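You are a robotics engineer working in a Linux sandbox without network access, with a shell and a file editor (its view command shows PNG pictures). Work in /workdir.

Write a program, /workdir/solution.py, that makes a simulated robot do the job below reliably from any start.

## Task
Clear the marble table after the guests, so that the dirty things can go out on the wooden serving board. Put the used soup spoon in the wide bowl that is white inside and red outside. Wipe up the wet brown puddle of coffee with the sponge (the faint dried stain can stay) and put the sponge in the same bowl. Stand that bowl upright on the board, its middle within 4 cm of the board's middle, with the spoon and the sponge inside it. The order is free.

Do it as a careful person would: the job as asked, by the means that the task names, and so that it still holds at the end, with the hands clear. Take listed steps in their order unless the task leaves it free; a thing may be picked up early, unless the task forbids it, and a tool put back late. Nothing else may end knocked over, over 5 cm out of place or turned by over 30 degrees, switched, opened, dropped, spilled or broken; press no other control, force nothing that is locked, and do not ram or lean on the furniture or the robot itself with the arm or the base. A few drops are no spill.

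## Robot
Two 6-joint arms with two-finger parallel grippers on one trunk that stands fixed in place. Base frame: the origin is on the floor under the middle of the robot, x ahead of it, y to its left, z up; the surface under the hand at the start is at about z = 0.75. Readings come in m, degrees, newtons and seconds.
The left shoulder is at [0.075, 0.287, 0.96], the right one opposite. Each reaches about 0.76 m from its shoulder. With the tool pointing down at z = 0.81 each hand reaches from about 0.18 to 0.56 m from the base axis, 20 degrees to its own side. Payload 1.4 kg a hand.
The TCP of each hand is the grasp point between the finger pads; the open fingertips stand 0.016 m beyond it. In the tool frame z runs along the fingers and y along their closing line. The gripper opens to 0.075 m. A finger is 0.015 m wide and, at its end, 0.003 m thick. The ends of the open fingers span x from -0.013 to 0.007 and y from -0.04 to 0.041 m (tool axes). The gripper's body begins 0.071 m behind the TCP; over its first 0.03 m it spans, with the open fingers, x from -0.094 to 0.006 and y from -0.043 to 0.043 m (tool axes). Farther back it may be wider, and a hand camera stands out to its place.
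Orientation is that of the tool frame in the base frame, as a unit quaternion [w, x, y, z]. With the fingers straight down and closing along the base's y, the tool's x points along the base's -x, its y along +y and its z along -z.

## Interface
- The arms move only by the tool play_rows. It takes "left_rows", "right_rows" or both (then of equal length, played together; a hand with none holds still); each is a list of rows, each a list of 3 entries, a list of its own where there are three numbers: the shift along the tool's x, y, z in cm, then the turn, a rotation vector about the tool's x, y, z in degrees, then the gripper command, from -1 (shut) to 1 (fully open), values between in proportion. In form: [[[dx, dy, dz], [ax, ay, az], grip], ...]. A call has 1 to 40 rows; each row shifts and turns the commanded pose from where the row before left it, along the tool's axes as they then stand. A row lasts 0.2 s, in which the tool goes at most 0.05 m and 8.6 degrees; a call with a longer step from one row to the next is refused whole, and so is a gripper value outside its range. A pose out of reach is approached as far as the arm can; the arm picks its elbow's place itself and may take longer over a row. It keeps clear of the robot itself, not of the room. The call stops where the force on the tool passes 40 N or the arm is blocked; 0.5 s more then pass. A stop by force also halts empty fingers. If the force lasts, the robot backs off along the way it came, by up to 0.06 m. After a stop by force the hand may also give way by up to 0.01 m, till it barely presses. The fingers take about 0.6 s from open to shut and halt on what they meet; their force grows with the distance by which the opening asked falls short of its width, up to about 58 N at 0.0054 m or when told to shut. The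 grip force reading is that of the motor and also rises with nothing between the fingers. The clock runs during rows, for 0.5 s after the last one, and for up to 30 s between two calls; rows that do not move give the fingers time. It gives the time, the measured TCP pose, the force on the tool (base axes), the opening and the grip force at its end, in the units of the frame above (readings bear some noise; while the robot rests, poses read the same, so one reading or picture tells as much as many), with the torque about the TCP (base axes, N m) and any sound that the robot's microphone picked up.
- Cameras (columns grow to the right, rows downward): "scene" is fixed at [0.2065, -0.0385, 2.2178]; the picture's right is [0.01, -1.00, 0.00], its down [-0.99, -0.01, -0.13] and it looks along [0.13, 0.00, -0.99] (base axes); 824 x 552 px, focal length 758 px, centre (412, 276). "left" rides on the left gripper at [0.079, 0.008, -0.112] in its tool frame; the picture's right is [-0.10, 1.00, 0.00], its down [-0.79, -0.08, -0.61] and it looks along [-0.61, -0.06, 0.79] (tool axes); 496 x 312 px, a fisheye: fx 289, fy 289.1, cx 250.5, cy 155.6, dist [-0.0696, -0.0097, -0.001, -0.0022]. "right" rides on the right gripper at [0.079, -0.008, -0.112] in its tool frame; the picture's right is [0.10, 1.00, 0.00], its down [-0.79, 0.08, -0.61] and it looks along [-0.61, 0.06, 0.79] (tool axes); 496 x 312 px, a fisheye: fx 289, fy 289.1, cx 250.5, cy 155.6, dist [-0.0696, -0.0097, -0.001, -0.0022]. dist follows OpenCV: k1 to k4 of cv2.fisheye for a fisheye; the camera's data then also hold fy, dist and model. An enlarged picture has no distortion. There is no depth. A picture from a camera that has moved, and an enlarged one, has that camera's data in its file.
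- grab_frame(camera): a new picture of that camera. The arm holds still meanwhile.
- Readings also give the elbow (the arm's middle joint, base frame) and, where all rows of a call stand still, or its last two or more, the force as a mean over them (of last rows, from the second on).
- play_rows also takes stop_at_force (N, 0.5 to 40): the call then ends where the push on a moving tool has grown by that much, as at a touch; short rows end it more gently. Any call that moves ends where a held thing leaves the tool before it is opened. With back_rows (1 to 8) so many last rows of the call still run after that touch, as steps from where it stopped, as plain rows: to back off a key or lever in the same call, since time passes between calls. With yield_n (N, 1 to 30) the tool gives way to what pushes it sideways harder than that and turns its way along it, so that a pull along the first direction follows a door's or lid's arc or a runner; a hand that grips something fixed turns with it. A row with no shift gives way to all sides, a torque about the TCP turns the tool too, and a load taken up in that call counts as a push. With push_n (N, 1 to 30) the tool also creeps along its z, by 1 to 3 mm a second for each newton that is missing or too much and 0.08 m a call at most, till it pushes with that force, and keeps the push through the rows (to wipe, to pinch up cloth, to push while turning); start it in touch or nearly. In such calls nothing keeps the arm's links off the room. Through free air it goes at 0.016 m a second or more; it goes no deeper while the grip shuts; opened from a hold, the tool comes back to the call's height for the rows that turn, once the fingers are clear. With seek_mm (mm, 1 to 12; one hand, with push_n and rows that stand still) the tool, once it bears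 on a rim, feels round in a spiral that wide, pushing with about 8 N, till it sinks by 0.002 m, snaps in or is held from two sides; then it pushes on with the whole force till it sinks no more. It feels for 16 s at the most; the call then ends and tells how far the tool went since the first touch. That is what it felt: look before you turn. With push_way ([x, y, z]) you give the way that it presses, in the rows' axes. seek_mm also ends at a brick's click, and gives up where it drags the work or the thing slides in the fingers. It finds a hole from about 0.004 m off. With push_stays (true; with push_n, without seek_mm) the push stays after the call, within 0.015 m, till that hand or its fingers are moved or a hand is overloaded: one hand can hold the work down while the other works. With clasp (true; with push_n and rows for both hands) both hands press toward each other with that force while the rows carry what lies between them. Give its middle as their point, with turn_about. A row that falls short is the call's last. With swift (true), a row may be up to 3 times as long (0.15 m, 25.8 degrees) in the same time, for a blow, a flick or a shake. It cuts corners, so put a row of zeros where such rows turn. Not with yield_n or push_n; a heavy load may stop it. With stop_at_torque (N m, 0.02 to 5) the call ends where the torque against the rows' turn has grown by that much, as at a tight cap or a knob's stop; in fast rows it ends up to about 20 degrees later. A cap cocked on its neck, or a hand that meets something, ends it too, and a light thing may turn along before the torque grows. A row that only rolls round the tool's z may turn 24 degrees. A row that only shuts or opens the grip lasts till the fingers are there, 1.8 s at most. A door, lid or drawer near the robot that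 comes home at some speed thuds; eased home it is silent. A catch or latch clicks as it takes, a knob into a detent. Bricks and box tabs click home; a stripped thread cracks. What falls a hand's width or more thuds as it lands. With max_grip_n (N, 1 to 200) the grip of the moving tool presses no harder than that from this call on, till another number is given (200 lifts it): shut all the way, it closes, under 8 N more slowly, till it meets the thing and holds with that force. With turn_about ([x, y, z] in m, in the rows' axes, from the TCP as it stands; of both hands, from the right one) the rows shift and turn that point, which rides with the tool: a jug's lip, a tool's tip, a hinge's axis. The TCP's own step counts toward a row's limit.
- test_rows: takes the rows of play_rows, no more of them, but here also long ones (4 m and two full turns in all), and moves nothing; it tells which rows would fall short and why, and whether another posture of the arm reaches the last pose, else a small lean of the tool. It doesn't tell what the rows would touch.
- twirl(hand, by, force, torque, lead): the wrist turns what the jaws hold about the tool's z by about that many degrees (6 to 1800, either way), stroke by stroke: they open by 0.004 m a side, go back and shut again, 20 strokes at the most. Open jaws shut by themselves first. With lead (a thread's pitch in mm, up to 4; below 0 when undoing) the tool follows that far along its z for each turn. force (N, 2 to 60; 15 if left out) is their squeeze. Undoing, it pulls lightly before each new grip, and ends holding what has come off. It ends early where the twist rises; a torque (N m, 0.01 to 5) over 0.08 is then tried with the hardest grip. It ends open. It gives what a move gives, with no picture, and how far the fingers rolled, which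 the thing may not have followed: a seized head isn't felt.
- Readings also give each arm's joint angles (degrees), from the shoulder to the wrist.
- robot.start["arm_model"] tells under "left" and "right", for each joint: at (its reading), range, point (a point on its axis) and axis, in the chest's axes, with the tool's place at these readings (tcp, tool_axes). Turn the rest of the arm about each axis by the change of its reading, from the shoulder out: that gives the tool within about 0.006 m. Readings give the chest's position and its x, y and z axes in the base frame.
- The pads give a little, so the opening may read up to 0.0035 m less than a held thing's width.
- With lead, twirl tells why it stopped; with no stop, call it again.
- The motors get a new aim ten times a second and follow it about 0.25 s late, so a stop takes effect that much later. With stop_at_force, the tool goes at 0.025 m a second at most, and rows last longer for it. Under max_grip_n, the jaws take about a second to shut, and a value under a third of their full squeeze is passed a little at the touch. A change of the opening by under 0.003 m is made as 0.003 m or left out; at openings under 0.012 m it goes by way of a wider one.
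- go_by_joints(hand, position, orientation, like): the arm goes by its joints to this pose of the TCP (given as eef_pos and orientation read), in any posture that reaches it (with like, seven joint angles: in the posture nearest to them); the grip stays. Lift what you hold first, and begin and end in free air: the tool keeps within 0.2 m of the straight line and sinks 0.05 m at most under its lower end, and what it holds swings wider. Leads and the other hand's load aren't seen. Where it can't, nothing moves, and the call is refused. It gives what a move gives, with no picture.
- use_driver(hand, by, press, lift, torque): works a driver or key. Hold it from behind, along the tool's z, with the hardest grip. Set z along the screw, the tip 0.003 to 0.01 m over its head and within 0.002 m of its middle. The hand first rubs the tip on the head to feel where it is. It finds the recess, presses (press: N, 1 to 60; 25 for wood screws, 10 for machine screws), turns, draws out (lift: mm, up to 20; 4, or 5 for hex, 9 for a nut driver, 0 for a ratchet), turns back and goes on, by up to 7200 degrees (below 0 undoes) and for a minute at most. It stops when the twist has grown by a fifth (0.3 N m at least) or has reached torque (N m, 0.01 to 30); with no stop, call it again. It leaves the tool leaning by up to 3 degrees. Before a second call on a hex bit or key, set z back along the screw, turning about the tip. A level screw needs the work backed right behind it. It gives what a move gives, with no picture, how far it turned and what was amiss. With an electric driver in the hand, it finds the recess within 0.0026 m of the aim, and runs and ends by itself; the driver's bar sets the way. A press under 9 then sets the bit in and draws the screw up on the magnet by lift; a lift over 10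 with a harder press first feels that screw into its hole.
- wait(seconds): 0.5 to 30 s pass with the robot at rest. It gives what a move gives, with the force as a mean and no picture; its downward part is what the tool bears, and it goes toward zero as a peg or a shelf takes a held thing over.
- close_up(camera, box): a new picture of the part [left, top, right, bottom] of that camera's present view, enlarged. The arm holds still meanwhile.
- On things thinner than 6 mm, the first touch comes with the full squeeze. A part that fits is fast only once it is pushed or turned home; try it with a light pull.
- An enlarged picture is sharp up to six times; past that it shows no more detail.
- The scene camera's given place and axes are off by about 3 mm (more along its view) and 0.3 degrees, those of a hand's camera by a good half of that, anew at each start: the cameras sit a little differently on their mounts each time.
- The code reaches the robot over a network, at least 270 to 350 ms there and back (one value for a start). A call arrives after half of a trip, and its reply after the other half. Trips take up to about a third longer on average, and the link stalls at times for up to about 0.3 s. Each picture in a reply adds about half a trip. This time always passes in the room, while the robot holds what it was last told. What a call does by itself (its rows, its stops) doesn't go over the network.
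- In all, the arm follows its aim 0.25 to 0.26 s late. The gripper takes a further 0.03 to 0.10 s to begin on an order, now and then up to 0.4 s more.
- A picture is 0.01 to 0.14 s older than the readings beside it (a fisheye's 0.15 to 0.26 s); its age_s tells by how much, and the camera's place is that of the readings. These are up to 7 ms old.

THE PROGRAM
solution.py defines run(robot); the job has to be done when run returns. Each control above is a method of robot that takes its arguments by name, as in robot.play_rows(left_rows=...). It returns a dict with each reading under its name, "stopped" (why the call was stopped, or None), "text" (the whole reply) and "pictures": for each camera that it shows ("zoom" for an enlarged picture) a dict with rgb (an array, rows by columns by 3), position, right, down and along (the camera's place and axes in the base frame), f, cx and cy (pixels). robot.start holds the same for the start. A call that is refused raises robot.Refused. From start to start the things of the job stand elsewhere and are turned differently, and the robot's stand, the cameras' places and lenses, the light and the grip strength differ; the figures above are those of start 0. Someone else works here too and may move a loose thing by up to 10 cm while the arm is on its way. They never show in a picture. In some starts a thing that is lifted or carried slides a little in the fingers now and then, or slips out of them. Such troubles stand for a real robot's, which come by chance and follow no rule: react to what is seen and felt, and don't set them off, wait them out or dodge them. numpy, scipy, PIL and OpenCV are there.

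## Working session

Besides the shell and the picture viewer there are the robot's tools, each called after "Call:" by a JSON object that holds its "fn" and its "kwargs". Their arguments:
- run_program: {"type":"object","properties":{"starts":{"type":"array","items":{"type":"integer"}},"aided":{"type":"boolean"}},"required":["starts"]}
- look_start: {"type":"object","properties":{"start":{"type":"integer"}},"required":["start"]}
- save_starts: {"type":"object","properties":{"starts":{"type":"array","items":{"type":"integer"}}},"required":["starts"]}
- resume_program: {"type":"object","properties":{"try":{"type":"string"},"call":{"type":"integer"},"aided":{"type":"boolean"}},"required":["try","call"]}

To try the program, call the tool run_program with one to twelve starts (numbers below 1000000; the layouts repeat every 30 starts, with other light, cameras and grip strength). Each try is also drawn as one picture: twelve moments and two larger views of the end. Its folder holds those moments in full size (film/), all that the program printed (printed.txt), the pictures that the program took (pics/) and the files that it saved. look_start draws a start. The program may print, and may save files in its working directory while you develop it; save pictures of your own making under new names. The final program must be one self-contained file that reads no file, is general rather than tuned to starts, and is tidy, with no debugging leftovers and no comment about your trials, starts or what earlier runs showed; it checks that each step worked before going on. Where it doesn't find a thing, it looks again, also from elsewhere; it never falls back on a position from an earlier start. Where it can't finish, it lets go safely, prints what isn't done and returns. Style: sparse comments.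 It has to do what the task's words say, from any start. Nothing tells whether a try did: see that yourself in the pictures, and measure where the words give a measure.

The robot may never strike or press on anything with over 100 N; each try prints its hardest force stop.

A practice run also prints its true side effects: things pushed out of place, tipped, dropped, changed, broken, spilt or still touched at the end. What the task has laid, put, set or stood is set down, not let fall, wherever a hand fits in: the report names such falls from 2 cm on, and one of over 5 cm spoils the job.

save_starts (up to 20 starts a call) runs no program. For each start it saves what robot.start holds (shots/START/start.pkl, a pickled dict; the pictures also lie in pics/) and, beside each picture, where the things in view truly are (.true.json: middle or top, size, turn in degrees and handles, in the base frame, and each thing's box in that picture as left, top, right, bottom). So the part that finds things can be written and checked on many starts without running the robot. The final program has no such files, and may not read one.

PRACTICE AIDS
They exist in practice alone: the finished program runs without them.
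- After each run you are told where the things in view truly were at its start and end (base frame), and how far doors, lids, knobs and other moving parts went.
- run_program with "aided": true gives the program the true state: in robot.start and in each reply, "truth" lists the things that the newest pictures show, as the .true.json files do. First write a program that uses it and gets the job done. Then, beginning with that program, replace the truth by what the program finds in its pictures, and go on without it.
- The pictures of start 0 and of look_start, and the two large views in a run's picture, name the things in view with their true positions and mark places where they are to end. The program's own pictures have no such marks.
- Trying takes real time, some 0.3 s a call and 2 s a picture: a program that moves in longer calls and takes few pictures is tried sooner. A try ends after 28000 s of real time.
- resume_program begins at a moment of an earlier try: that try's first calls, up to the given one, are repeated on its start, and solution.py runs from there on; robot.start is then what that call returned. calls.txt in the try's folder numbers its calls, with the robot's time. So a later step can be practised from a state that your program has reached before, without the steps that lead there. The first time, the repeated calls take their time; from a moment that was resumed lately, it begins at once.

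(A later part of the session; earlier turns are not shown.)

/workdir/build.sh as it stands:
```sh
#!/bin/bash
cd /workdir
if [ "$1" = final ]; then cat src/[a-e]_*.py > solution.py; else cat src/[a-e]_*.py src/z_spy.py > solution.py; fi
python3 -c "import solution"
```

```bash
cd /workdir && cat src/b_vision.py
```

```text
# ---------------------------------------------------------------- vision

def tints(rgb):
    f = np.log(rgb.astype(np.float32) + 4)
    return np.stack([f[..., 0] - f[..., 1], f[..., 2] - f[..., 1], f[..., 1]], -1)


def disc(radius):
    return cv2.getStructuringElement(cv2.MORPH_ELLIPSE, (2 * int(radius) + 1,) * 2)


def draw(canvas, parts):
    for part in parts:
        cv2.fillConvexPoly(canvas, cv2.convexHull(np.round(part * 16).astype(np.int32)), 1, shift=4)
    return canvas


class Picture:
    """A camera picture, with its colours taken relative to the marble's."""

    def __init__(self, cam, arms=()):
        self.cam = cam
        self.rgb = cv2.GaussianBlur(cam['rgb'], (0, 0), 0.6)
        tint = tints(self.rgb)
        olive = (tint[..., 1] < -0.15) & (np.abs(tint[..., 0]) < 0.22) & (tint[..., 2] > np.log(45))
        marble = np.median(tint[olive], 0) if olive.mean() > 0.03 else (0.0, -0.29, 4.8)
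        self.red, self.blue, self.light = np.moveaxis(tint - marble, -1, 0)
        self.marble = (np.abs(self.red) < 0.24) & (np.abs(self.blue + 0.05) < 0.18) & (self.light > -0.9)
        self.seen = np.ones(olive.shape, np.uint8)
        for centres, radii in arms:
            ahead = (centres - cam['position']) @ cam['along'] > 0.04
            sizes = radii * cam['f'] / np.linalg.norm(centres - cam['position'], axis=1)
            for at, size in zip(self.project(centres[ahead]), sizes[ahead]):
                cv2.circle(self.seen, (int(at[0]), int(at[1])), int(1.1 * size + 6), 0, -1)

    def project(self, points):
        cam = self.cam
        d = points - cam['position']
        x, y, z = d @ cam['right'], d @ cam['down'], d @ cam['along']
        if cam.get('model') != 'fisheye':
            return np.stack([cam['cx'] + cam['f'] * x / z, cam['cy'] + cam['f'] * y / z], -1)
        r = np.hypot(x, y) + 1e-9
        t = np.minimum(np.arctan2(r, z), 1.3)
        t = t * np.polyval([*cam['dist'][::-1], 1], t * t)
        return np.stack([cam['cx'] + cam['f'] * t * x / r, cam['cy'] + cam['fy'] * t * y / r], -1)

    def from_above(self, image, z, centre, half, cell):
        """An image laid onto a level plane: its cells' values and places."""
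        t = np.arange(-half, half + cell / 2, cell)
        places = np.stack(np.broadcast_arrays(centre[0] + t[None, :], centre[1] + t[:, None], z), -1)
        at = self.project(places).astype(np.float32)
        return cv2.remap(image.astype(np.float32), at[..., 0], at[..., 1], cv2.INTER_LINEAR), places

    def covered(self, things, margin):
        parts = [self.project(pose.carry(part)) for name, pose in things.items() for part in SHAPES[name]]
        return cv2.dilate(draw(np.zeros_like(self.seen), parts), disc(margin)) > 0

    def table(self):
        count, labels, stats, _ = cv2.connectedComponentsWithStats(
            cv2.morphologyEx(self.marble.astype(np.uint8), cv2.MORPH_OPEN, disc(3)))
        areas = stats[:, cv2.CC_STAT_AREA] * (np.arange(count) > 0)
        wide = np.isin(labels, np.flatnonzero(areas > 0.1 * areas.max()))
        return draw(np.zeros_like(self.seen), [np.argwhere(wide)[:, ::-1]] if wide.any() else []) > 0

    def evidence(self, name, where=True):
        """For each pixel: 1 looks like the thing, -1 cannot be it, 0 does not tell."""
        red, blue, light = self.red, self.blue, self.light
        if name == 'board':
            like, unlike = (red > 0.27) & (blue < 0.25) & (light < -0.5), self.marble & (light > -0.6)
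        elif name == 'sponge':
            like, unlike = (red < -0.36) & (light > -1.7), red > -0.25
        else:
            scale = self.cam['f'] / (self.cam['position'][2] - TABLE)
            odd = tints(self.rgb) - tints(cv2.medianBlur(self.rgb, 2 * min(int(0.04 * scale), 50) + 1))
            like = ((odd[..., 1] > 0.11) | (np.abs(odd[..., 2]) > 0.3)) & (red > -0.3) & (blue > 0.08)
            unlike = ~like
        return (like.astype(np.float32) - (unlike & ~like)) * (self.seen & where)

    def votes(self, name, pose, evidence):
        parts = [self.project(pose.carry(part)) for part in SHAPES[name]]
        low = np.maximum(np.vstack(parts).min(0).astype(int), 0)
        high = np.maximum(np.vstack(parts).max(0).astype(int) + 2, low)
        window = evidence[low[1]:high[1], low[0]:high[0]]
        if not window.size:
            return np.zeros(1)
        return window[draw(np.zeros(window.shape, np.uint8), [part - low for part in parts]) > 0]

    def fit(self, name, guess, evidence, step=0.008):
        """Slides and turns the thing's outline onto the evidence; gives its pose and how well it agrees."""
        moves = np.array(list(product((0, -1, 1), (0, -1, 1), (0, -12, 12))))
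        pose = guess
        while step > 0.0004:
            near = [Pose(pose.p + (x, y, 0), rz(turn) @ pose.R) for x, y, turn in step * moves]
            k = np.argmax([self.votes(name, each, evidence).sum() for each in near])
            pose, step = near[k], step if k else step / 2
        votes = self.votes(name, pose, evidence)
        return pose, votes.sum() / max(np.abs(votes).sum(), 0.25 * len(votes), 1)

    def search(self, name, z, evidence, centre=(0.55, 0.0), half=0.45, yaws=None):
        """Finds a thing whose middle lies in a square of the table."""
        cell, n = {'spoon': (0.003, 36), 'sponge': (0.004, 20), 'board': (0.006, 33)}[name]
        plan, places = self.from_above(evidence, z + SHAPES[name][0][:, 2].mean(), centre, half + n * cell, cell)
        found = []
        for yaw in yaws if yaws is not None else around(60) if name == 'spoon' else around(24) / 2:
            parts = [(part @ rz(yaw).T)[:, :2] / cell + n for part in SHAPES[name]]
            shape = draw(np.zeros((2 * n + 1,) * 2, np.float32), parts)
            fringe = cv2.dilate(shape, disc(5)) - cv2.dilate(shape, disc(2))
            score = (cv2.matchTemplate(plan, shape / shape.sum(), cv2.TM_CCORR)
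                     - cv2.matchTemplate(np.maximum(plan, 0), fringe / fringe.sum(), cv2.TM_CCORR))
            found.append((score.max(), *places[n:-n, n:-n].reshape(-1, 3)[score.argmax(), :2], yaw))
        _, x, y, yaw = max(found)
        return self.fit(name, standing(x, y, z, yaw), evidence, 0.004)

    def bowl(self, heights, centre=(0.55, 0.0), half=0.45):
        """Finds the bowl by the edge of its white inside; gives its pose and the share of that edge seen."""
        white = np.clip((self.blue - 0.17) / 0.07, -1, 1) * (np.abs(self.red) < 0.2) * (self.light > -0.35)
        white = np.where(white > 0, white, -1) * self.seen
        cell = 0.002
        radius = np.hypot(*np.mgrid[-55:56, -55:56]) * cell - (RIM_RADIUS - 0.0015)
        ring = (-np.sign(radius) * np.clip(1 - np.abs(radius) / 0.012, 0, 1)).astype(np.float32)
        ring = np.where(ring > 0, ring / ring[ring > 0].sum(), -ring / ring[ring < 0].sum()) / 2
        found = []
        for z in heights:
            plan, places = self.from_above(white, z + RIM_HEIGHT, centre, half + 0.11, cell)
            score = cv2.matchTemplate(plan, ring, cv2.TM_CCORR)
            found.append((score.max(), *places[55:-55, 55:-55].reshape(-1, 3)[score.argmax(), :2], z))
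        share, x, y, z = max(found)
        return standing(x, y, z), share

    def coffee(self, centre, half, where):
        """The patches of coffee in a square of the table, largest first: their areas and points."""
        cell = half / 150
        plan, places = self.from_above((self.red > 0.22) & (self.blue < -0.2) & where, TABLE, centre, half, cell)
        count, labels = cv2.connectedComponents((plan > 0.5).astype(np.uint8))
        patches = sorted((places[labels == k] for k in range(1, count)), key=len, reverse=True)
        return [(len(patch) * cell ** 2, patch) for patch in patches]
```

```bash
cd /workdir && cat src/c_arm.py src/d_plan.py
```

```text
# ---------------------------------------------------------------- arms

class Obstacles:
    def __init__(self, things, without=()):
        self.tree = cKDTree(np.vstack([points_of(name, pose) for name, pose in things.items() if name not in without]
                                      + [np.zeros((1, 3))]))

    def gap(self, centres, radii):
        trunk = np.linalg.norm(np.maximum(np.abs(centres) - (0.18, 0.37, 0.89), 0), axis=1)
        table = np.where(radii > 0.012, centres[:, 2] - TABLE, 1.0)
        return (np.min([self.tree.query(centres, distance_upper_bound=0.1)[0], trunk, table], 0) - radii).min()

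    def ease(self, hand, pose, balls):
        """1 where the arm takes the pose with room to spare, 0 or less where it cannot."""
        q, margin = posture(hand, pose)
        if margin < 0:
            return margin - 2
        return min(margin / 0.04, self.gap(*arm_balls(hand, q, balls)) / 0.02, 1.0)


class Arm:
    """Moves one arm along goal poses, allowing for the give and the friction of its joints."""

    def __init__(self, robot, hand):
        self.robot, self.hand = robot, hand
        self.home = Pose((0.2, 0.45 * SIDE[hand], 1.0), rz(0.8 * SIDE[hand]) @ DOWN)
        self.opening, self.held, self.grasp = OPEN, None, None
        self.read(robot.start)
        self.restart()

    def read(self, reply):
        w, x, y, z = reply[self.hand + '_orientation']
        self.pose = Pose(reply[self.hand + '_eef_pos'], Rotation.from_quat([x, y, z, w]).as_matrix())
        self.width = reply[self.hand + '_width']

    def restart(self):
        self.goal = self.sent = self.pose
        self.trim, self.load = np.zeros(6), 0.0

    def balls(self):
        return arm_balls(self.hand, posture(self.hand, self.pose)[0], hand_balls(self.width))

    def command(self, goal, load):
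        q = posture(self.hand, goal)[0]
        if load:
            at = self.grasp.inverse().p if self.held else 0.016 * UP
            heights = [links(self.hand, q + dq)[1].carry(at)[2] for dq in np.vstack([np.eye(6) * 1e-3, np.zeros(6)])]
            q = q + load * (np.array(heights[:6]) - heights[6]) / 1e-3 / STIFFNESS
        return links(self.hand, q + self.trim)[1]

    def follow(self, goals, load=None, **options):
        load = self.load if load is None else load
        rows = []
        for goal, part in zip(goals, np.linspace(self.load, load, len(goals) + 1)[1:]):
            for pose in self.sent.steps_to(self.command(goal, part), 0.048):
                step = self.sent.inverse() @ pose
                rows.append([(100 * step.p).tolist(), Rotation.from_matrix(step.R).as_rotvec(degrees=True).tolist(),
                             2 * self.opening / OPEN - 1])
                self.sent = pose
        self.goal, self.load = goals[-1], load
        for first in range(0, len(rows), 40):
            reply = self.robot.play_rows(**{self.hand + '_rows': rows[first:first + 40]}, **options)
            self.read(reply)
            if reply['stopped']:
                self.restart()
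                raise Setback(f"the {self.hand} arm was stopped ({reply['stopped']})")

    def line(self, goal, step=0.015):
        self.follow(self.goal.steps_to(goal, step))

    def bear(self, load):
        """Takes up a weight (N) without moving; below zero, presses down."""
        self.follow([self.goal] * 5, load)

    def take_up_lag(self):
        """Adds the joints' present lag to the commands that follow; only for free air."""
        lag = posture(self.hand, self.goal)[0] - posture(self.hand, self.pose)[0]
        self.trim = np.clip(self.trim + lag, -0.12, 0.12)

    def touch_down(self, goal):
        """Feels for what lies at or just under the goal; gives the pose of first touch."""
        for depth in (0.003, 0.008, 0.013, 0.018):
            self.line(goal + -depth * UP, 0.006)
            if self.pose.p[2] - self.goal.p[2] > 0.0045:
                break
        return self.goal + (self.pose.p[2] - self.goal.p[2]) * UP

    def jaws(self, opening, **options):
        self.opening = opening
        self.follow([self.goal], **options)

    def travel(self, goal, things, step=0.04):
        """Goes by the joints, raising the shoulder on the way as far as the things demand."""
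        obstacles = Obstacles(things, [self.held])
        balls = hand_balls(max(self.width, self.opening))
        if self.held:
            thing = points_of(self.held, self.grasp.inverse())[::2]
            balls = np.vstack([balls, np.column_stack([thing, np.full(len(thing), 0.003)])])
        qa, qb = posture(self.hand, self.goal)[0], posture(self.hand, goal)[0]
        t = np.linspace(0, 1, 25)[:, None]
        best = -np.inf
        for rise in np.arange(0, 0.75, 0.07):
            way = qa + (qb - qa) * (t * t * (3 - 2 * t)) - rise * np.sin(np.pi * t) * np.eye(6)[1]
            gaps = np.array([obstacles.gap(*arm_balls(self.hand, q, balls)) for q in way])
            spare = (gaps - np.minimum(0.03, np.minimum(gaps[0] + 0.1 * t, gaps[-1] + 0.1 * (1 - t))[:, 0])).min()
            if spare > best:
                best, path = spare, way
            if spare > -0.003:
                break
        if best < -0.025:
            raise Setback(f'no free way for the {self.hand} arm')
        poses = [links(self.hand, q)[1] for q in path]
        lengths = np.maximum(np.linalg.norm(np.diff([pose.p for pose in poses], axis=0), axis=1),
                             np.abs(np.diff(path, axis=0)).max(1) / 3)
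        along = np.r_[0, np.cumsum(lengths)]
        marks = np.linspace(0, along[-1], int(along[-1] / step) + 2)[1:]
        self.trim = np.zeros(6)
        self.follow([links(self.hand, q)[1] for q in np.transpose([np.interp(marks, along, q) for q in path.T])])

    def park(self, things):
        if np.linalg.norm(self.pose.p - self.home.p) > 0.03:
            self.travel(self.home, things)
            if np.linalg.norm(self.pose.p - self.sent.p) > 0.015:
                self.restart()


# ---------------------------------------------------------------- planning

SPOON_JAWS, BOWL_JAWS = 0.05, 0.046
EASY = 0.45


def best_of(candidates):
    return max(candidates, key=lambda candidate: candidate[0], default=(-9.0,) + (None,) * 3)


def grasps_from_above(tip, pitches, leans=(0,)):
    """Tool poses in a thing's frame that close across its length, the fingertips at a point; with their slant."""
    for flip, pitch, lean in product((0, np.pi), np.radians(pitches), np.radians(leans)):
        R = rz(flip) @ ry(-pitch) @ rx(lean) @ DOWN
        yield Pose(tip, R).back(0.016), np.hypot(pitch, 2 * lean)


def pinch(azimuth, sign):
    out, wall = heading(azimuth), np.radians(35)
    z, x = -out * np.sin(wall) - UP * np.cos(wall), sign * np.cross(UP, out)
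    return Pose(RIM_HEIGHT * UP + 0.096 * out + 0.036 * z + 0.008 * x, np.column_stack([x, np.cross(z, x), z]))


def plan_bowl(things, place):
    """Hand, grasp in the bowl's frame, and the bowl's pose at its new place."""
    bowl, balls = things['bowl'], hand_balls(BOWL_JAWS)
    before = Obstacles(things, ['bowl'])
    after = Obstacles(things, ['bowl', 'spoon', 'sponge'])
    plans = []
    for hand, azimuth, sign in product(SIDE, around(24), (1, -1)):
        grasp = pinch(azimuth, sign)
        ease = min(before.ease(hand, (bowl @ grasp).back(d), balls) for d in (0.01, 0.08))
        for turn in np.radians(np.arange(-60, 61, 15)) if ease > 0 else ():
            there = standing(*place, bowl.yaw + turn)
            ways = [there @ grasp + 0.008 * UP, there @ grasp + 0.05 * UP, bowl @ grasp + 0.06 * UP]
            twist = abs(posture(hand, ways[0])[0][5] - posture(hand, ways[2])[0][5])
            slant = sum(abs(posture(hand, pose)[0][4]) for pose in ways[1:])
            strain = 0.1 * (slant + twist) + 0.2 * (apart(foot(hand), bowl.p) + apart(foot(hand), place) - 1)
            plans.append((min(ease, *(after.ease(hand, pose, balls) for pose in ways)) - strain, hand, grasp, there))
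    return best_of(plans)


def spoon_in_bowl(bowl, azimuth, roll):
    """The spoon with its head on the bowl's floor and its handle just over the rim."""
    R = rz(azimuth + np.pi) @ ry(np.radians(40)) @ rx(roll)
    head = bowl.p + 0.03 * UP + 0.002 * heading(azimuth)
    return Pose(head - R @ (0.066, 0, 0.008), R)


def plan_spoon(things, bowl):
    """Hand, grasp in the spoon's frame, and the spoon's pose in the bowl."""
    lying, inside = Obstacles(things, ['spoon']), Obstacles({'bowl': bowl})
    wide, narrow = hand_balls(SPOON_JAWS), hand_balls(0.02)
    plans = []
    for hand, (grasp, slant) in product(SIDE, grasps_from_above((-0.02, 0, 0.001), (-20, -10, 0, 10, 20, 30))):
        ease = min(lying.ease(hand, things['spoon'] @ grasp + h * UP, wide) for h in (0, 0.05))
        for azimuth, roll in product(around(16), (0, -0.35, 0.35)) if ease > 0 else ():
            there = spoon_in_bowl(bowl, azimuth, roll)
            if posture(hand, there @ grasp)[1] > 0:
                ends = min(inside.ease(hand, there @ grasp + h * UP, narrow) for h in (0, 0.08))
                plans.append((min(ease, ends) - 0.2 * slant - 0.3 * abs(roll), hand, grasp, there))
    return best_of(plans)


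def sponge_grasps(things, sponge, hands=tuple(SIDE)):
    obstacles, balls = Obstacles(things, ['sponge']), hand_balls(OPEN)
    for hand, (grasp, slant) in product(hands, grasps_from_above((0, 0, 0.009), (-15, 0, 15, 30))):
        ease = min(obstacles.ease(hand, sponge @ grasp + h * UP, balls) for h in (0, 0.05))
        yield ease - 0.25 * slant, hand, grasp


def with_sponge(grasp, opening):
    sponge = points_of('sponge', grasp.inverse())[::3]
    return np.vstack([hand_balls(opening), np.column_stack([sponge, np.full(len(sponge), 0.003)])])


def plan_wipe(things, coffee, hand, grasp):
    """The sponge's poses at the corners of a zigzag that covers the coffee."""
    obstacles, balls = Obstacles(things, ['sponge']), with_sponge(grasp, 0.03)
    plans = []
    for yaw in around(24):
        local = coffee @ rz(yaw)
        low, high = local.min(0), local.max(0)
        middle, spread = (low[0] + high[0]) / 2, max((high[0] - low[0]) / 2 - 0.015, 0.008)
        lanes = np.linspace(middle - spread, middle + spread, int(2 * spread / 0.03) + 2)
        ends = [low[1] - 0.035, high[1] + 0.035]
        corners = [standing(*(rz(yaw) @ (a, b, TABLE)), yaw)
                   for k, a in enumerate(lanes) for b in ends[::-1 if k % 2 else 1]]
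        twist = np.abs(posture(hand, corners[0] @ grasp)[0][4:]).sum()
        plans.append((min(obstacles.ease(hand, c @ grasp, balls) for c in corners) - 0.1 * twist, corners))
    return best_of(plans)


def plan_sponge_in_bowl(things, hand, grasp):
    """The sponge's pose deep in the bowl, beside the spoon's handle."""
    bowl, spoon = things['bowl'], things.get('spoon')
    obstacles, balls = Obstacles(things, ['sponge']), hand_balls(0.06)
    handle = heading(spoon.yaw + np.pi) if spoon else np.zeros(3)
    outward = heading(np.arctan2(*(bowl.p - foot(hand))[1::-1]))
    plans = []
    for yaw, tilt in product(around(24), (0, 0.2, 0.4)):
        R = Rotation.from_rotvec(tilt * np.cross(outward, UP)).as_matrix() @ rz(yaw)
        there = Pose(bowl.p + 0.05 * UP - 0.012 * handle, R)
        ease = min(obstacles.ease(hand, there @ grasp + h * UP, balls) for h in (0.01, 0.07))
        plans.append((ease - 0.4 * tilt - 0.3 * abs(handle @ heading(yaw)), there))
    return best_of(plans)


def plan_drag(things, is_free):
    """Hand, the pose of its shut fingers on the sponge, and the shift that brings the sponge within reach."""
    sponge = things['sponge']
    hand = min(SIDE, key=lambda hand: apart(foot(hand), sponge.p))
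    obstacles, balls = Obstacles(things, ['sponge']), hand_balls(0.0)
    azimuth = np.arctan2(*(sponge.p - foot(hand))[1::-1])
    shifts = [-d * heading(azimuth + a) for d, a in product(np.arange(0.04, 0.27, 0.02), np.linspace(-0.9, 0.9, 7))]
    shifts = [(best_of(sponge_grasps(things, sponge + shift, [hand]))[0] - 1.5 * np.linalg.norm(shift), shift)
              for shift in shifts if is_free(sponge.p + shift)
              and all(obstacles.tree.query(sponge.p + shift * t)[0] > 0.06 for t in (0.4, 0.7, 1))]
    gain, shift = best_of(shifts)[:2]
    plans = []
    for roll, tilt in product(np.radians([-90, -60, 60, 90]), np.radians([20, 30, 40, 50, 60])) if gain > 0 else ():
        press = Pose(sponge.p + 0.032 * UP, rz(azimuth) @ ry(-tilt) @ rz(roll) @ DOWN).back(0.016)
        ease = min(obstacles.ease(hand, press + move, balls) for move in (0, 0.05 * UP, shift / 2, shift))
        plans.append((ease - 0.2 * tilt, hand, sponge.inverse() @ press, shift))
    return best_of(plans)
```

```bash
cd /workdir && cat src/e_job.py src/z_spy.py
```

```text
# ---------------------------------------------------------------- the job

SURE = {'bowl': 0.4, 'board': 0.5, 'sponge': 0.55, 'spoon': 0.45}
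BOWL_WEIGHT = 5.0


class Job:
    def __init__(self, robot):
        self.robot = robot
        self.arms = {hand: Arm(robot, hand) for hand in SIDE}
        self.things, self.inside = {}, set()
        self.spill, self.coffee = None, None

    def in_the_way(self):
        return [arm.balls() for arm in self.arms.values()]

    def picture(self, camera):
        return Picture(self.robot.grab_frame(camera=camera)['pictures'][camera], self.in_the_way())

    def enlarged(self, scene, point, half):
        corners = scene.project(point + np.array([[x, y, 0] for x, y in product((-half, half), repeat=2)]))
        box = np.clip([corners.min(0), corners.max(0)], 0, scene.rgb.shape[1::-1]).astype(int).ravel().tolist()
        return Picture(self.robot.close_up(camera='scene', box=box)['pictures']['zoom'], self.in_the_way())

    def survey(self):
        for arm in self.arms.values():
            arm.park(self.things)
        scene = self.picture('scene')
        table = scene.table()
        things = {}
        for name in ('board', 'sponge'):
            pose, sure = scene.search(name, TABLE, scene.evidence(name, table))
            if sure > SURE[name]:
                things[name] = pose
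        bowl, sure = scene.bowl([TABLE + 0.009])
        things['bowl'] = bowl = scene.bowl([self.support(things, bowl)], bowl.p, 0.02)[0]
        bare = table & ~scene.covered(things, 3)
        pose, sure = scene.search('spoon', TABLE, scene.evidence('spoon', bare))
        if sure > SURE['spoon']:
            things['spoon'] = pose
            self.inside.discard('spoon')
        elif 'spoon' in self.inside:
            things['spoon'] = self.things['spoon'] + (bowl.p - self.things['bowl'].p)
        if apart(things['sponge'].p, bowl.p) < 0.06:
            self.inside.add('sponge')
        self.things = things
        self.on_table = lambda p: scene.from_above(table, TABLE, p, 0.075, 0.015)[0].min() > 0.5
        if self.spill is None:
            area, patch = scene.coffee((0.5, 0.0), 0.45, bare)[0]
            self.spill = patch.mean(0)
        close = self.enlarged(scene, self.spill, 0.1)
        patches = [patch for area, patch in close.coffee(self.spill, 0.12, ~close.covered(things, 12)) if area > 8e-6]
        self.coffee = np.vstack(patches) if patches else None
        self.enlarged(scene, bowl.p + 0.07 * UP, 0.11)

    @staticmethod
    def support(things, pose):
        if 'board' not in things:
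            return TABLE
        x, y, _ = things['board'].inverse().carry(pose.p)
        return BOARD_TOP if abs(x / 0.16) ** 2.8 + abs(y / 0.077) ** 2.8 < 1 else TABLE

    def is_free(self, point):
        return apart(point, self.spill) > 0.11 and self.on_table(point)

    def sight(self, arm, name, expected, half):
        """Where the hand's own camera sees a thing, which may differ by centimetres from the scene camera."""
        picture = self.picture(arm.hand)
        if name == 'bowl':
            heights = self.things['bowl'].p[2] + np.arange(-0.012, 0.013, 0.004)
            pose, sure = picture.bowl(heights, expected.p, half)
            return Pose(pose.p, expected.R) if sure > 0.15 else None
        yaws = expected.yaw + np.radians(np.arange(-24, 25, 6))
        pose, sure = picture.search(name, expected.p[2], picture.evidence(name), expected.p, half, yaws)
        return pose if sure > SURE[name] else None

    def approach(self, arm, name, grasp, opening, way, distances):
        """Comes up to a thing in stages, aiming anew by the hand's camera at each."""
        pose = self.things[name]
        arm.opening = opening
        arm.travel(pose @ grasp + (distances[0] + 0.03) * way, self.things)
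        for distance, half in zip(distances, (0.045, 0.02)):
            arm.line(pose @ grasp + distance * way)
            arm.take_up_lag()
            pose = self.sight(arm, name, pose, half)
            if pose is None or posture(arm.hand, pose @ grasp)[1] < 0:
                raise Setback(f'the {name} is not where it was')
        return pose

    def close_on(self, arm, name, grasp, force, widths):
        arm.jaws(0.0, max_grip_n=force)
        if not widths[0] < arm.width < widths[1]:
            raise Setback(f'the fingers missed the {name}')
        arm.held, arm.grasp = name, grasp

    def let_go(self, arm, opening, there):
        self.things[arm.held] = there
        arm.held = None
        arm.jaws(opening, max_grip_n=200)

    def move_bowl(self, place):
        ease, hand, grasp, there = plan_bowl(self.things, place)
        arm = self.arms[hand]
        bowl = self.approach(arm, 'bowl', grasp, BOWL_JAWS, -(self.things['bowl'] @ grasp).R[:, 2], (0.085, 0.06))
        offset = bowl.p - self.things['bowl'].p
        arm.line(bowl @ grasp, 0.012)
        self.close_on(arm, 'bowl', grasp, 200, (0.003, 0.02))
        self.picture(hand)
        arm.bear(BOWL_WEIGHT)
        there, width = there + offset, arm.width
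        height = BOARD_TOP + 0.028 + offset[2]
        start, end = Pose((*bowl.p[:2], height), bowl.R), Pose((*there.p[:2], height), there.R)
        arm.line(start @ grasp, 0.008)
        arm.take_up_lag()
        for pose in start.steps_to(end, 0.05):
            slid = np.clip(12 * (arm.width - width - 0.0004), 0, 0.03)
            arm.line(pose @ grasp + slid * UP, 0.0125)
        self.picture('scene')
        arm.trim = np.zeros(6)
        arm.line(there @ grasp + 0.005 * UP, 0.006)
        arm.follow([there @ grasp] * 6, 0.0)
        self.let_go(arm, BOWL_JAWS, there + -offset)
        arm.line(arm.goal.back(0.1))

    def lower_into_bowl(self, arm, there, opening):
        """Brings the held thing to its pose in the bowl, as the hand's camera sees the bowl, and lets go."""
        bowl = self.things['bowl']
        arm.travel(there @ arm.grasp + 0.1 * UP, self.things, 0.025)
        arm.line(there @ arm.grasp + 0.075 * UP)
        arm.take_up_lag()
        self.picture('scene')
        seen = self.sight(arm, 'bowl', bowl, 0.045) or bowl
        goal = there @ arm.grasp + (seen.p - bowl.p)
        arm.line(goal + 0.03 * UP, 0.012)
        arm.take_up_lag()
        self.sight(arm, 'bowl', seen, 0.02)
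        arm.line(goal, 0.006)
        self.picture(arm.hand)
        self.let_go(arm, opening, there)
        self.picture(arm.hand)
        arm.line(goal + 0.1 * UP, 0.012)

    def put_spoon(self):
        ease, hand, grasp, there = plan_spoon(self.things, self.things['bowl'])
        arm = self.arms[hand]
        spoon = self.approach(arm, 'spoon', grasp, SPOON_JAWS, UP, (0.05, 0.025))
        arm.line(arm.touch_down(spoon @ grasp) + -0.002 * UP)
        self.picture(hand)
        self.close_on(arm, 'spoon', grasp, 25, (0.0015, 0.016))
        arm.line(arm.goal + 0.04 * UP, 0.01)
        self.picture(hand)
        self.lower_into_bowl(arm, there, 0.028)
        self.inside.add('spoon')

    def take_sponge(self, hand, grasp):
        arm = self.arms[hand]
        sponge = self.approach(arm, 'sponge', grasp, OPEN, UP, (0.06, 0.035))
        touch = arm.touch_down(sponge @ grasp + -0.009 * UP)
        arm.trim = np.zeros(6)
        arm.line(touch + 0.009 * UP)
        arm.take_up_lag()
        arm.line(arm.goal)
        self.picture(hand)
        self.close_on(arm, 'sponge', grasp, 12, (0.006, 0.062))
        offset = arm.goal.p - (self.things['sponge'] @ grasp).p
        arm.line(arm.goal + 0.035 * UP, 0.01)
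        self.picture(hand)
        return arm, offset

    def lay_sponge_aside(self, arm, offset):
        """Lays the held sponge where the hand nearer to the bowl takes it most easily."""
        taker = min(SIDE, key=lambda hand: apart(foot(hand), self.things['bowl'].p))
        obstacles, balls = Obstacles(self.things, ['sponge']), with_sponge(arm.grasp, OPEN)
        plans = []
        for x, y in product(np.arange(0.3, 0.52, 0.04), np.arange(-0.12, 0.34, 0.04)):
            for yaw in around(12) if self.is_free((x, y)) else ():
                there = standing(x, y, TABLE, yaw)
                ease = obstacles.ease(arm.hand, there @ arm.grasp, balls)
                if ease > EASY:
                    taking = best_of(sponge_grasps(self.things, there, [taker]))[0]
                    plans.append((min(ease, taking) - 0.3 * apart((x, y), arm.goal.p), there))
        there = best_of(plans)[1]
        goal = there @ arm.grasp + offset
        arm.travel(goal + 0.035 * UP, self.things, 0.025)
        arm.line(goal + 0.015 * UP)
        arm.take_up_lag()
        arm.line(goal + -0.003 * UP, 0.006)
        self.let_go(arm, OPEN, there)
        arm.line(goal + 0.06 * UP)

    def wipe(self):
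        plans = [(min(ease, plan[0]), hand, grasp, plan[1])
                 for ease, hand, grasp in sponge_grasps(self.things, self.things['sponge']) if ease > EASY
                 for plan in [plan_wipe(self.things, self.coffee, hand, grasp)]]
        ease, hand, grasp, corners = best_of(plans)
        if ease < EASY:
            return self.draw_sponge_near()
        arm, offset = self.take_sponge(hand, grasp)
        corners = [corner @ grasp + offset for corner in corners]
        arm.travel(corners[0] + 0.035 * UP, self.things, 0.025)
        arm.line(corners[0] + 0.015 * UP)
        arm.take_up_lag()
        arm.line(corners[0], 0.006)
        arm.bear(-5.0)
        for corner in corners[1:]:
            arm.line(corner, 0.012)
        self.picture(hand)
        arm.bear(0.0)
        arm.line(arm.goal + 0.035 * UP, 0.01)
        self.lay_sponge_aside(arm, offset)

    def put_sponge(self):
        plans = [(min(ease, plan[0]), hand, grasp, plan[1])
                 for ease, hand, grasp in sponge_grasps(self.things, self.things['sponge']) if ease > EASY
                 for plan in [plan_sponge_in_bowl(self.things, hand, grasp)]]
        ease, hand, grasp, there = best_of(plans)
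        arm, offset = self.take_sponge(hand, grasp)
        self.lower_into_bowl(arm, there, 0.068)

    def draw_sponge_near(self):
        ease, hand, press, shift = plan_drag(self.things, self.is_free)
        arm = self.arms[hand]
        goal = self.approach(arm, 'sponge', press, 0.0, UP, (0.03,)) @ press
        arm.line(goal, 0.008)
        arm.bear(-3.5)
        self.picture(hand)
        arm.line(goal + shift, 0.01)
        self.picture(hand)
        arm.bear(0.0)
        arm.line(arm.goal + 0.05 * UP)
        self.things['sponge'] += shift

    def step(self):
        board, bowl = self.things['board'], self.things['bowl']
        if apart(board.p, bowl.p) > 0.02:
            self.move_bowl((*board.p[:2], BOARD_TOP))
        elif 'spoon' not in self.inside:
            self.put_spoon()
        elif self.coffee is not None:
            self.wipe()
        elif 'sponge' not in self.inside:
            self.put_sponge()
        else:
            return True


def run(robot):
    job = Job(robot)
    for _ in range(9):
        job.survey()
        try:
            if job.step():
                return
        except Setback as e:
            print('SETBACK', e)
            for arm in job.arms.values():
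                if arm.pose.p[2] < 0.9:
                    arm.held = None
                    arm.jaws(max(arm.opening, 0.04))
                    arm.line(arm.goal.back(0.07))


# ---- development only
import pickle, inspect, time as _time
_run = run
class Spy:
    def __init__(self, robot):
        self._r = robot; self.start = robot.start; self.Refused = robot.Refused; self.n = 0; self.truth = {}; self.frames = []; self.t = 0; self.shown = {}; self.last = robot.start
    def __getattr__(self, name):
        f = getattr(self._r, name)
        def call(**kw):
            r = f(**kw); self.n += 1; self.t = r.get('time', self.t)
            if 'time' in r: self.last = r
            if r.get('pictures'):
                self.truth = {t['name'].split()[-1] + ('_top' if 'top' in t else ''): t for t in r.get('truth', [])}
                who = [s.function for s in inspect.stack()[2:5]]
                self.frames.append(dict(n=self.n, who=who, cam=list(r['pictures'].values())[0], truth=self.truth, last={k: v for k, v in self.last.items() if k not in ('pictures', 'arm_model')},
                                        things={k: (v.p, v.R) for k, v in JOB.things.items()} if JOB else {}))
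                now = {k: f'{k}{_f(v["centre"], 1000)}' + (f't{v["tilt"]}y{v["yaw"]:.0f}' if 'tilt' in v else f'top{v.get("top_z")}') for k, v in self.truth.items() if 'centre' in v}
                new = [v for k, v in now.items() if self.shown.get(k) != v]; self.shown.update(now)
                print(f'#{self.n} pic {list(r["pictures"])[0]} {who[1]}', *new)
            extra = {k: v for k, v in r.items() if 'sound' in k or 'heard' in k or 'short' in k}
            if extra: print('   !', extra)
            return r
        return call
JOB = None
def _wrap(cls, name, after):
    f = getattr(cls, name)
    def g(self, *a, **k):
        try:
            out = f(self, *a, **k)
        except Setback as e:
            after(self, a, k, e); raise
        after(self, a, k, out); return out
    setattr(cls, name, g)
def _f(v, k=1, d=0): return '[' + ' '.join(f'{x * k:.{d}f}' for x in v) + ']'
def _moved(A, a, k, out):
    s = A.robot; who = [(x.function, x.lineno) for x in inspect.stack()[2:6] if x.function != 'g']
    e = Rotation.from_matrix(A.pose.R @ A.goal.R.T).as_rotvec(degrees=True)
    dq = np.degrees(posture(A.hand, A.pose)[0] - posture(A.hand, A.sent)[0])
    print(f'#{s.n} {s.t:.0f}s {A.hand[0]} {who[0][0]}<{who[1][0]} p{_f(A.pose.p, 1000)} err{_f(A.pose.p - A.goal.p, 1000)} rot{_f(e, 1, 1)} F{_f(s.last[A.hand + "_ft_force"])} w{A.width * 1000:.1f} g{s.last[A.hand + "_grip_force"]:.0f}', out or '')
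_wrap(Arm, 'follow', _moved)
def _seen(J, a, k, out):
    print('== survey', {n: (_f(p.p, 1000), round(np.degrees(p.yaw))) for n, p in J.things.items()}, 'inside', J.inside, 'coffee', None if J.coffee is None else len(J.coffee), getattr(J, 'sure', ''))
_wrap(Job, 'survey', _seen)
def _found(P, a, k, out):
    if inspect.stack()[2].function != 'survey':
        print(f'   found {_f(out[0].p, 1000)} yaw {np.degrees(out[0].yaw):.0f} shift {_f(out[0].p[:2] - np.array(a[-3 if isinstance(a[0], str) and len(a) > 5 else -2])[:2], 1000)} sure {out[1]:.2f}')
    else:
        J = inspect.stack()[2].frame.f_locals['self']; J.sure = getattr(J, 'sure', {}); J.sure[a[0] if isinstance(a[0], str) else 'bowl'] = round(float(out[1]), 2)
_wrap(Picture, 'search', _found)
_wrap(Picture, 'bowl', _found)
_init = Job.__init__
def _new(self, robot):
    global JOB
    _init(self, robot); JOB = self
Job.__init__ = _new
for _n in ('plan_bowl', 'plan_spoon', 'plan_drag'):
    def _mk(f, n):
        def g(*a):
            t = _time.process_time(); out = f(*a)
            print(f'-- {n} ease {out[0]:.2f} {out[1]} {_time.process_time() - t:.1f}s'); return out
        return g
    globals()[_n] = _mk(globals()[_n], _n)
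def run(robot):
    s = Spy(robot)
    try:
        _run(s)
    finally:
        print('\n' + '.' * 2500)
        pickle.dump(s.frames, open('frames.pkl', 'wb'))
```

```bash
cd /workdir && ./build.sh && cat last.sh lib.py common.py t6.py mont.py && ls runs
```

```text
#!/bin/bash
# usage: last.sh start -> folder of the newest run on that start
ls -d /workdir/runs/*_start$1 | tail -1
import pickle, json, glob, time, sys
exec(''.join(open(f'/workdir/src/{f}.py').read() for f in ('a_geometry','b_vision','c_arm','d_plan')))
def F(v,k=1000,d=0): return '['+' '.join(f'{x*k:.{d}f}' for x in v)+']'
def tool_of(last,hand):
    w,x,y,z=last[hand+'_orientation']; return Pose(last[hand+'_eef_pos'],Rotation.from_quat([x,y,z,w]).as_matrix())
def balls_of(last):
    return [arm_balls(h,posture(h,tool_of(last,h))[0],hand_balls(last[h+'_width'])) for h in SIDE]
def overlay(P,name,pose,im=None,col=(0,255,255)):
    if im is None:
        im=P.cam['rgb'][...,::-1].copy()
        cv2.drawContours(im,cv2.findContours(P.seen,cv2.RETR_LIST,cv2.CHAIN_APPROX_NONE)[0],-1,(255,128,0),1)
    for part in SHAPES[name]:
        cv2.polylines(im,[cv2.convexHull(P.project(pose.carry(part)).round().astype(np.int32))],True,col,1)
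    return im
def sheet(ims,cols,H=250,out='/workdir/view/z.png'):
    ims=[cv2.resize(im,(int(im.shape[1]*H/im.shape[0]),H),interpolation=cv2.INTER_AREA) for im in ims]
    rows=[np.hstack(ims[i:i+cols]) for i in range(0,len(ims),cols)]; W=max(r.shape[1] for r in rows)
    cv2.imwrite(out,np.vstack([np.pad(r,((0,0),(0,W-r.shape[1]),(0,0))) for r in rows]))
def label(im,t): cv2.putText(im,str(t),(3,16),0,0.6,(0,255,255),2); return im
def true_pose(T,name):
    v=T[name]
    if name=='sponge':
        k=np.array(v['corners'])[:,:2]; d=max((k[1]-k[0],k[2]-k[1]),key=np.linalg.norm); y=np.arctan2(d[1],d[0]); z=v['centre'][2]-.016
    else: y=np.radians(v['yaw']); z=v['centre'][2]-v['size'][2]/2
    return standing(*v['centre'][:2],z,y)
def cam_of(png):
    c=json.load(open(png[:-4]+'.json')); c={k:(np.array(v) if isinstance(v,list) else v) for k,v in c.items()}
    c['rgb']=cv2.imread(png)[...,::-1].copy(); return c
import pickle, json, numpy as np, cv2
def load(i):
    s=pickle.load(open(f'/workdir/shots/{i}/start.pkl','rb'))
    t={}
    for c in ('left','right','scene'):
        for th in json.load(open(f'/workdir/shots/{i}/pics/000_{c}.true.json'))['things']:
            n=th['name']+('_top' if 'top' in th else '')
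            t[n]=th
    return s,t
def project(p,P):
    d=np.asarray(P,float)-p['position']
    x,y,z=d@p['right'],d@p['down'],d@p['along']
    if p.get('model')=='fisheye':
        r=np.hypot(x,y)+1e-9; th=np.arctan2(r,z); k=p['dist']
        td=th*(1+k[0]*th**2+k[1]*th**4+k[2]*th**6+k[3]*th**8)
        return np.stack([p['cx']+p['f']*td*x/r,p['cy']+p['fy']*td*y/r],-1)
    return np.stack([p['cx']+p['f']*x/z,p['cy']+p['f']*y/z],-1)
def ortho(p,z=0.75,x0=0.0,x1=0.95,y0=-0.6,y1=0.6,res=0.002):
    xs=np.arange(x1,x0,-res); ys=np.arange(y1,y0,-res)
    X,Y=np.meshgrid(xs,ys,indexing='ij')
    uv=project(p,np.stack([X,Y,np.full_like(X,z)],-1)).astype(np.float32)
    return cv2.remap(p['rgb'],uv[...,0],uv[...,1],cv2.INTER_LINEAR)
from lib import *
# usage: t6.py run name n...  overlays truth (magenta) and fit (yellow) on the frames
fr=pickle.load(open(sys.argv[1]+'/frames.pkl','rb')); name=sys.argv[2]; ims=[]
for f in fr:
    if str(f['n']) in sys.argv[3:]:
        P=Picture(f['cam'],balls_of(f['last'])); ev=P.evidence(name)
        g=Pose(*f['things'][name]); pose,q=P.fit(name,g,ev)
        im=overlay(P,name,pose)
        if name in f['truth']: overlay(P,name,true_pose(f['truth'],name),im,(255,0,255))
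        ims+=[label(im,f"{f['n']} {q:.2f}"),np.repeat((ev*127+127).astype(np.uint8)[...,None],3,2)]
sheet(ims,4 if len(ims)>2 else 2,312)
import sys,cv2,numpy as np
# usage: mont.py out cols height files...
out,cols,H=sys.argv[1],int(sys.argv[2]),int(sys.argv[3])
ims=[]
for f in sys.argv[4:]:
    im=cv2.imread(f); im=cv2.resize(im,(int(im.shape[1]*H/im.shape[0]),H),interpolation=cv2.INTER_AREA if im.shape[0]>H else cv2.INTER_CUBIC)
    cv2.putText(im,'/'.join(f.split('/')[-3::2])[:-4],(3,14),0,0.45,(0,255,255),1)
    ims.append(im)
rows=[np.hstack(ims[i:i+cols]) for i in range(0,len(ims),cols)]
W=max(r.shape[1] for r in rows)
cv2.imwrite(out,np.vstack([np.pad(r,((0,0),(0,W-r.shape[1]),(0,0))) for r in rows]))
002_start1
003_start6
004_start1
005_start0
006_start7
007_start10
007_start16
010_start7
011_start14
011_start7
012_start19
```

Call:
{"fn": "run_program", "kwargs": {"starts": [19,7], "aided": true}}

```text
start 19: the program crashed; ended at 151 s after 89 calls; force stops 0; side effects: soup spoon was let fall 2 cm into its place; picture: runs/013_start19/film.png
truly, at the start (base frame, m): soup spoon middle [0.318, 0.05, 0.759], turned 51.0 degrees; noodle bowl middle [0.584, 0.066, 0.792], turned 99.0 degrees; sponge middle [0.558, 0.312, 0.766]; wooden serving board top [0.389, -0.171, 0.768], turned 178.0 degrees; wooden serving board middle [0.389, -0.171, 0.759], turned 178.0 degrees
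truly, at the end (base frame, m): soup spoon middle [0.42, -0.232, 0.831], turned 114.0 degrees; noodle bowl middle [0.393, -0.182, 0.81], turned 53.0 degrees; sponge middle [0.341, 0.095, 0.783]; wooden serving board top [0.389, -0.171, 0.768], turned 178.0 degrees; wooden serving board middle [0.389, -0.171, 0.759], turned 178.0 degrees
...................................................................................................................................................................................................................................................................................................................................................................................................................................................................................................................................................................................................................................................................................................................................................................................................................................................................................................................................................................................................................................................................................................................................................................................................................................................................................................................................................................................................................................................................................................................................................................................................................................................................................................................................................................................................................................................................................................................................................................................
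Traceback (most recent call last):
  File "solution.py", line 881, in run
    _run(s)
    ~~~~^^^
  File "solution.py", line 803, in run
    job.survey()
    ~~~~~~~~~~^^
  File "solution.py", line 844, in g
    out = f(self, *a, **k)
  File "solution.py", line 597, in survey
    if apart(things['sponge'].p, bowl.p) < 0.06:
             ~~~~~~^^^^^^^^^^
KeyError: 'sponge'

start 7: the program ran to its end; ended at 230 s after 136 calls; force stops 0; side effects: none; picture: runs/013_start7/film.png
truly, at the start (base frame, m): soup spoon middle [0.411, 0.025, 0.759], turned 90.0 degrees; noodle bowl middle [0.553, 0.024, 0.792], turned -8.0 degrees; sponge middle [0.533, 0.215, 0.766]; wooden serving board top [0.414, -0.205, 0.768], turned 171.0 degrees; wooden serving board middle [0.414, -0.205, 0.759], turned 171.0 degrees
truly, at the end (base frame, m): soup spoon middle [0.411, -0.146, 0.83], turned -103.0 degrees; noodle bowl middle [0.405, -0.196, 0.81], turned -14.0 degrees; sponge middle [0.406, -0.214, 0.829]; wooden serving board top [0.414, -0.205, 0.768], turned 171.0 degrees; wooden serving board middle [0.414, -0.205, 0.759], turned 171.0 degrees
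................................................................................................................................................................................................................................................................................................................................................................................................................................................................................................................................................................................................................................................................................................................................................................................................................................................................................................................................................................................................................................................................................................................................................................................................................................................................................................................................................................................................................................................................................................................................................................................................................................................................................................................................................................................................................................................................................................................................................................................................................................................................................................................................................................................................................................................................................................................................................................................................................................................................................................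...................................................................................................
```

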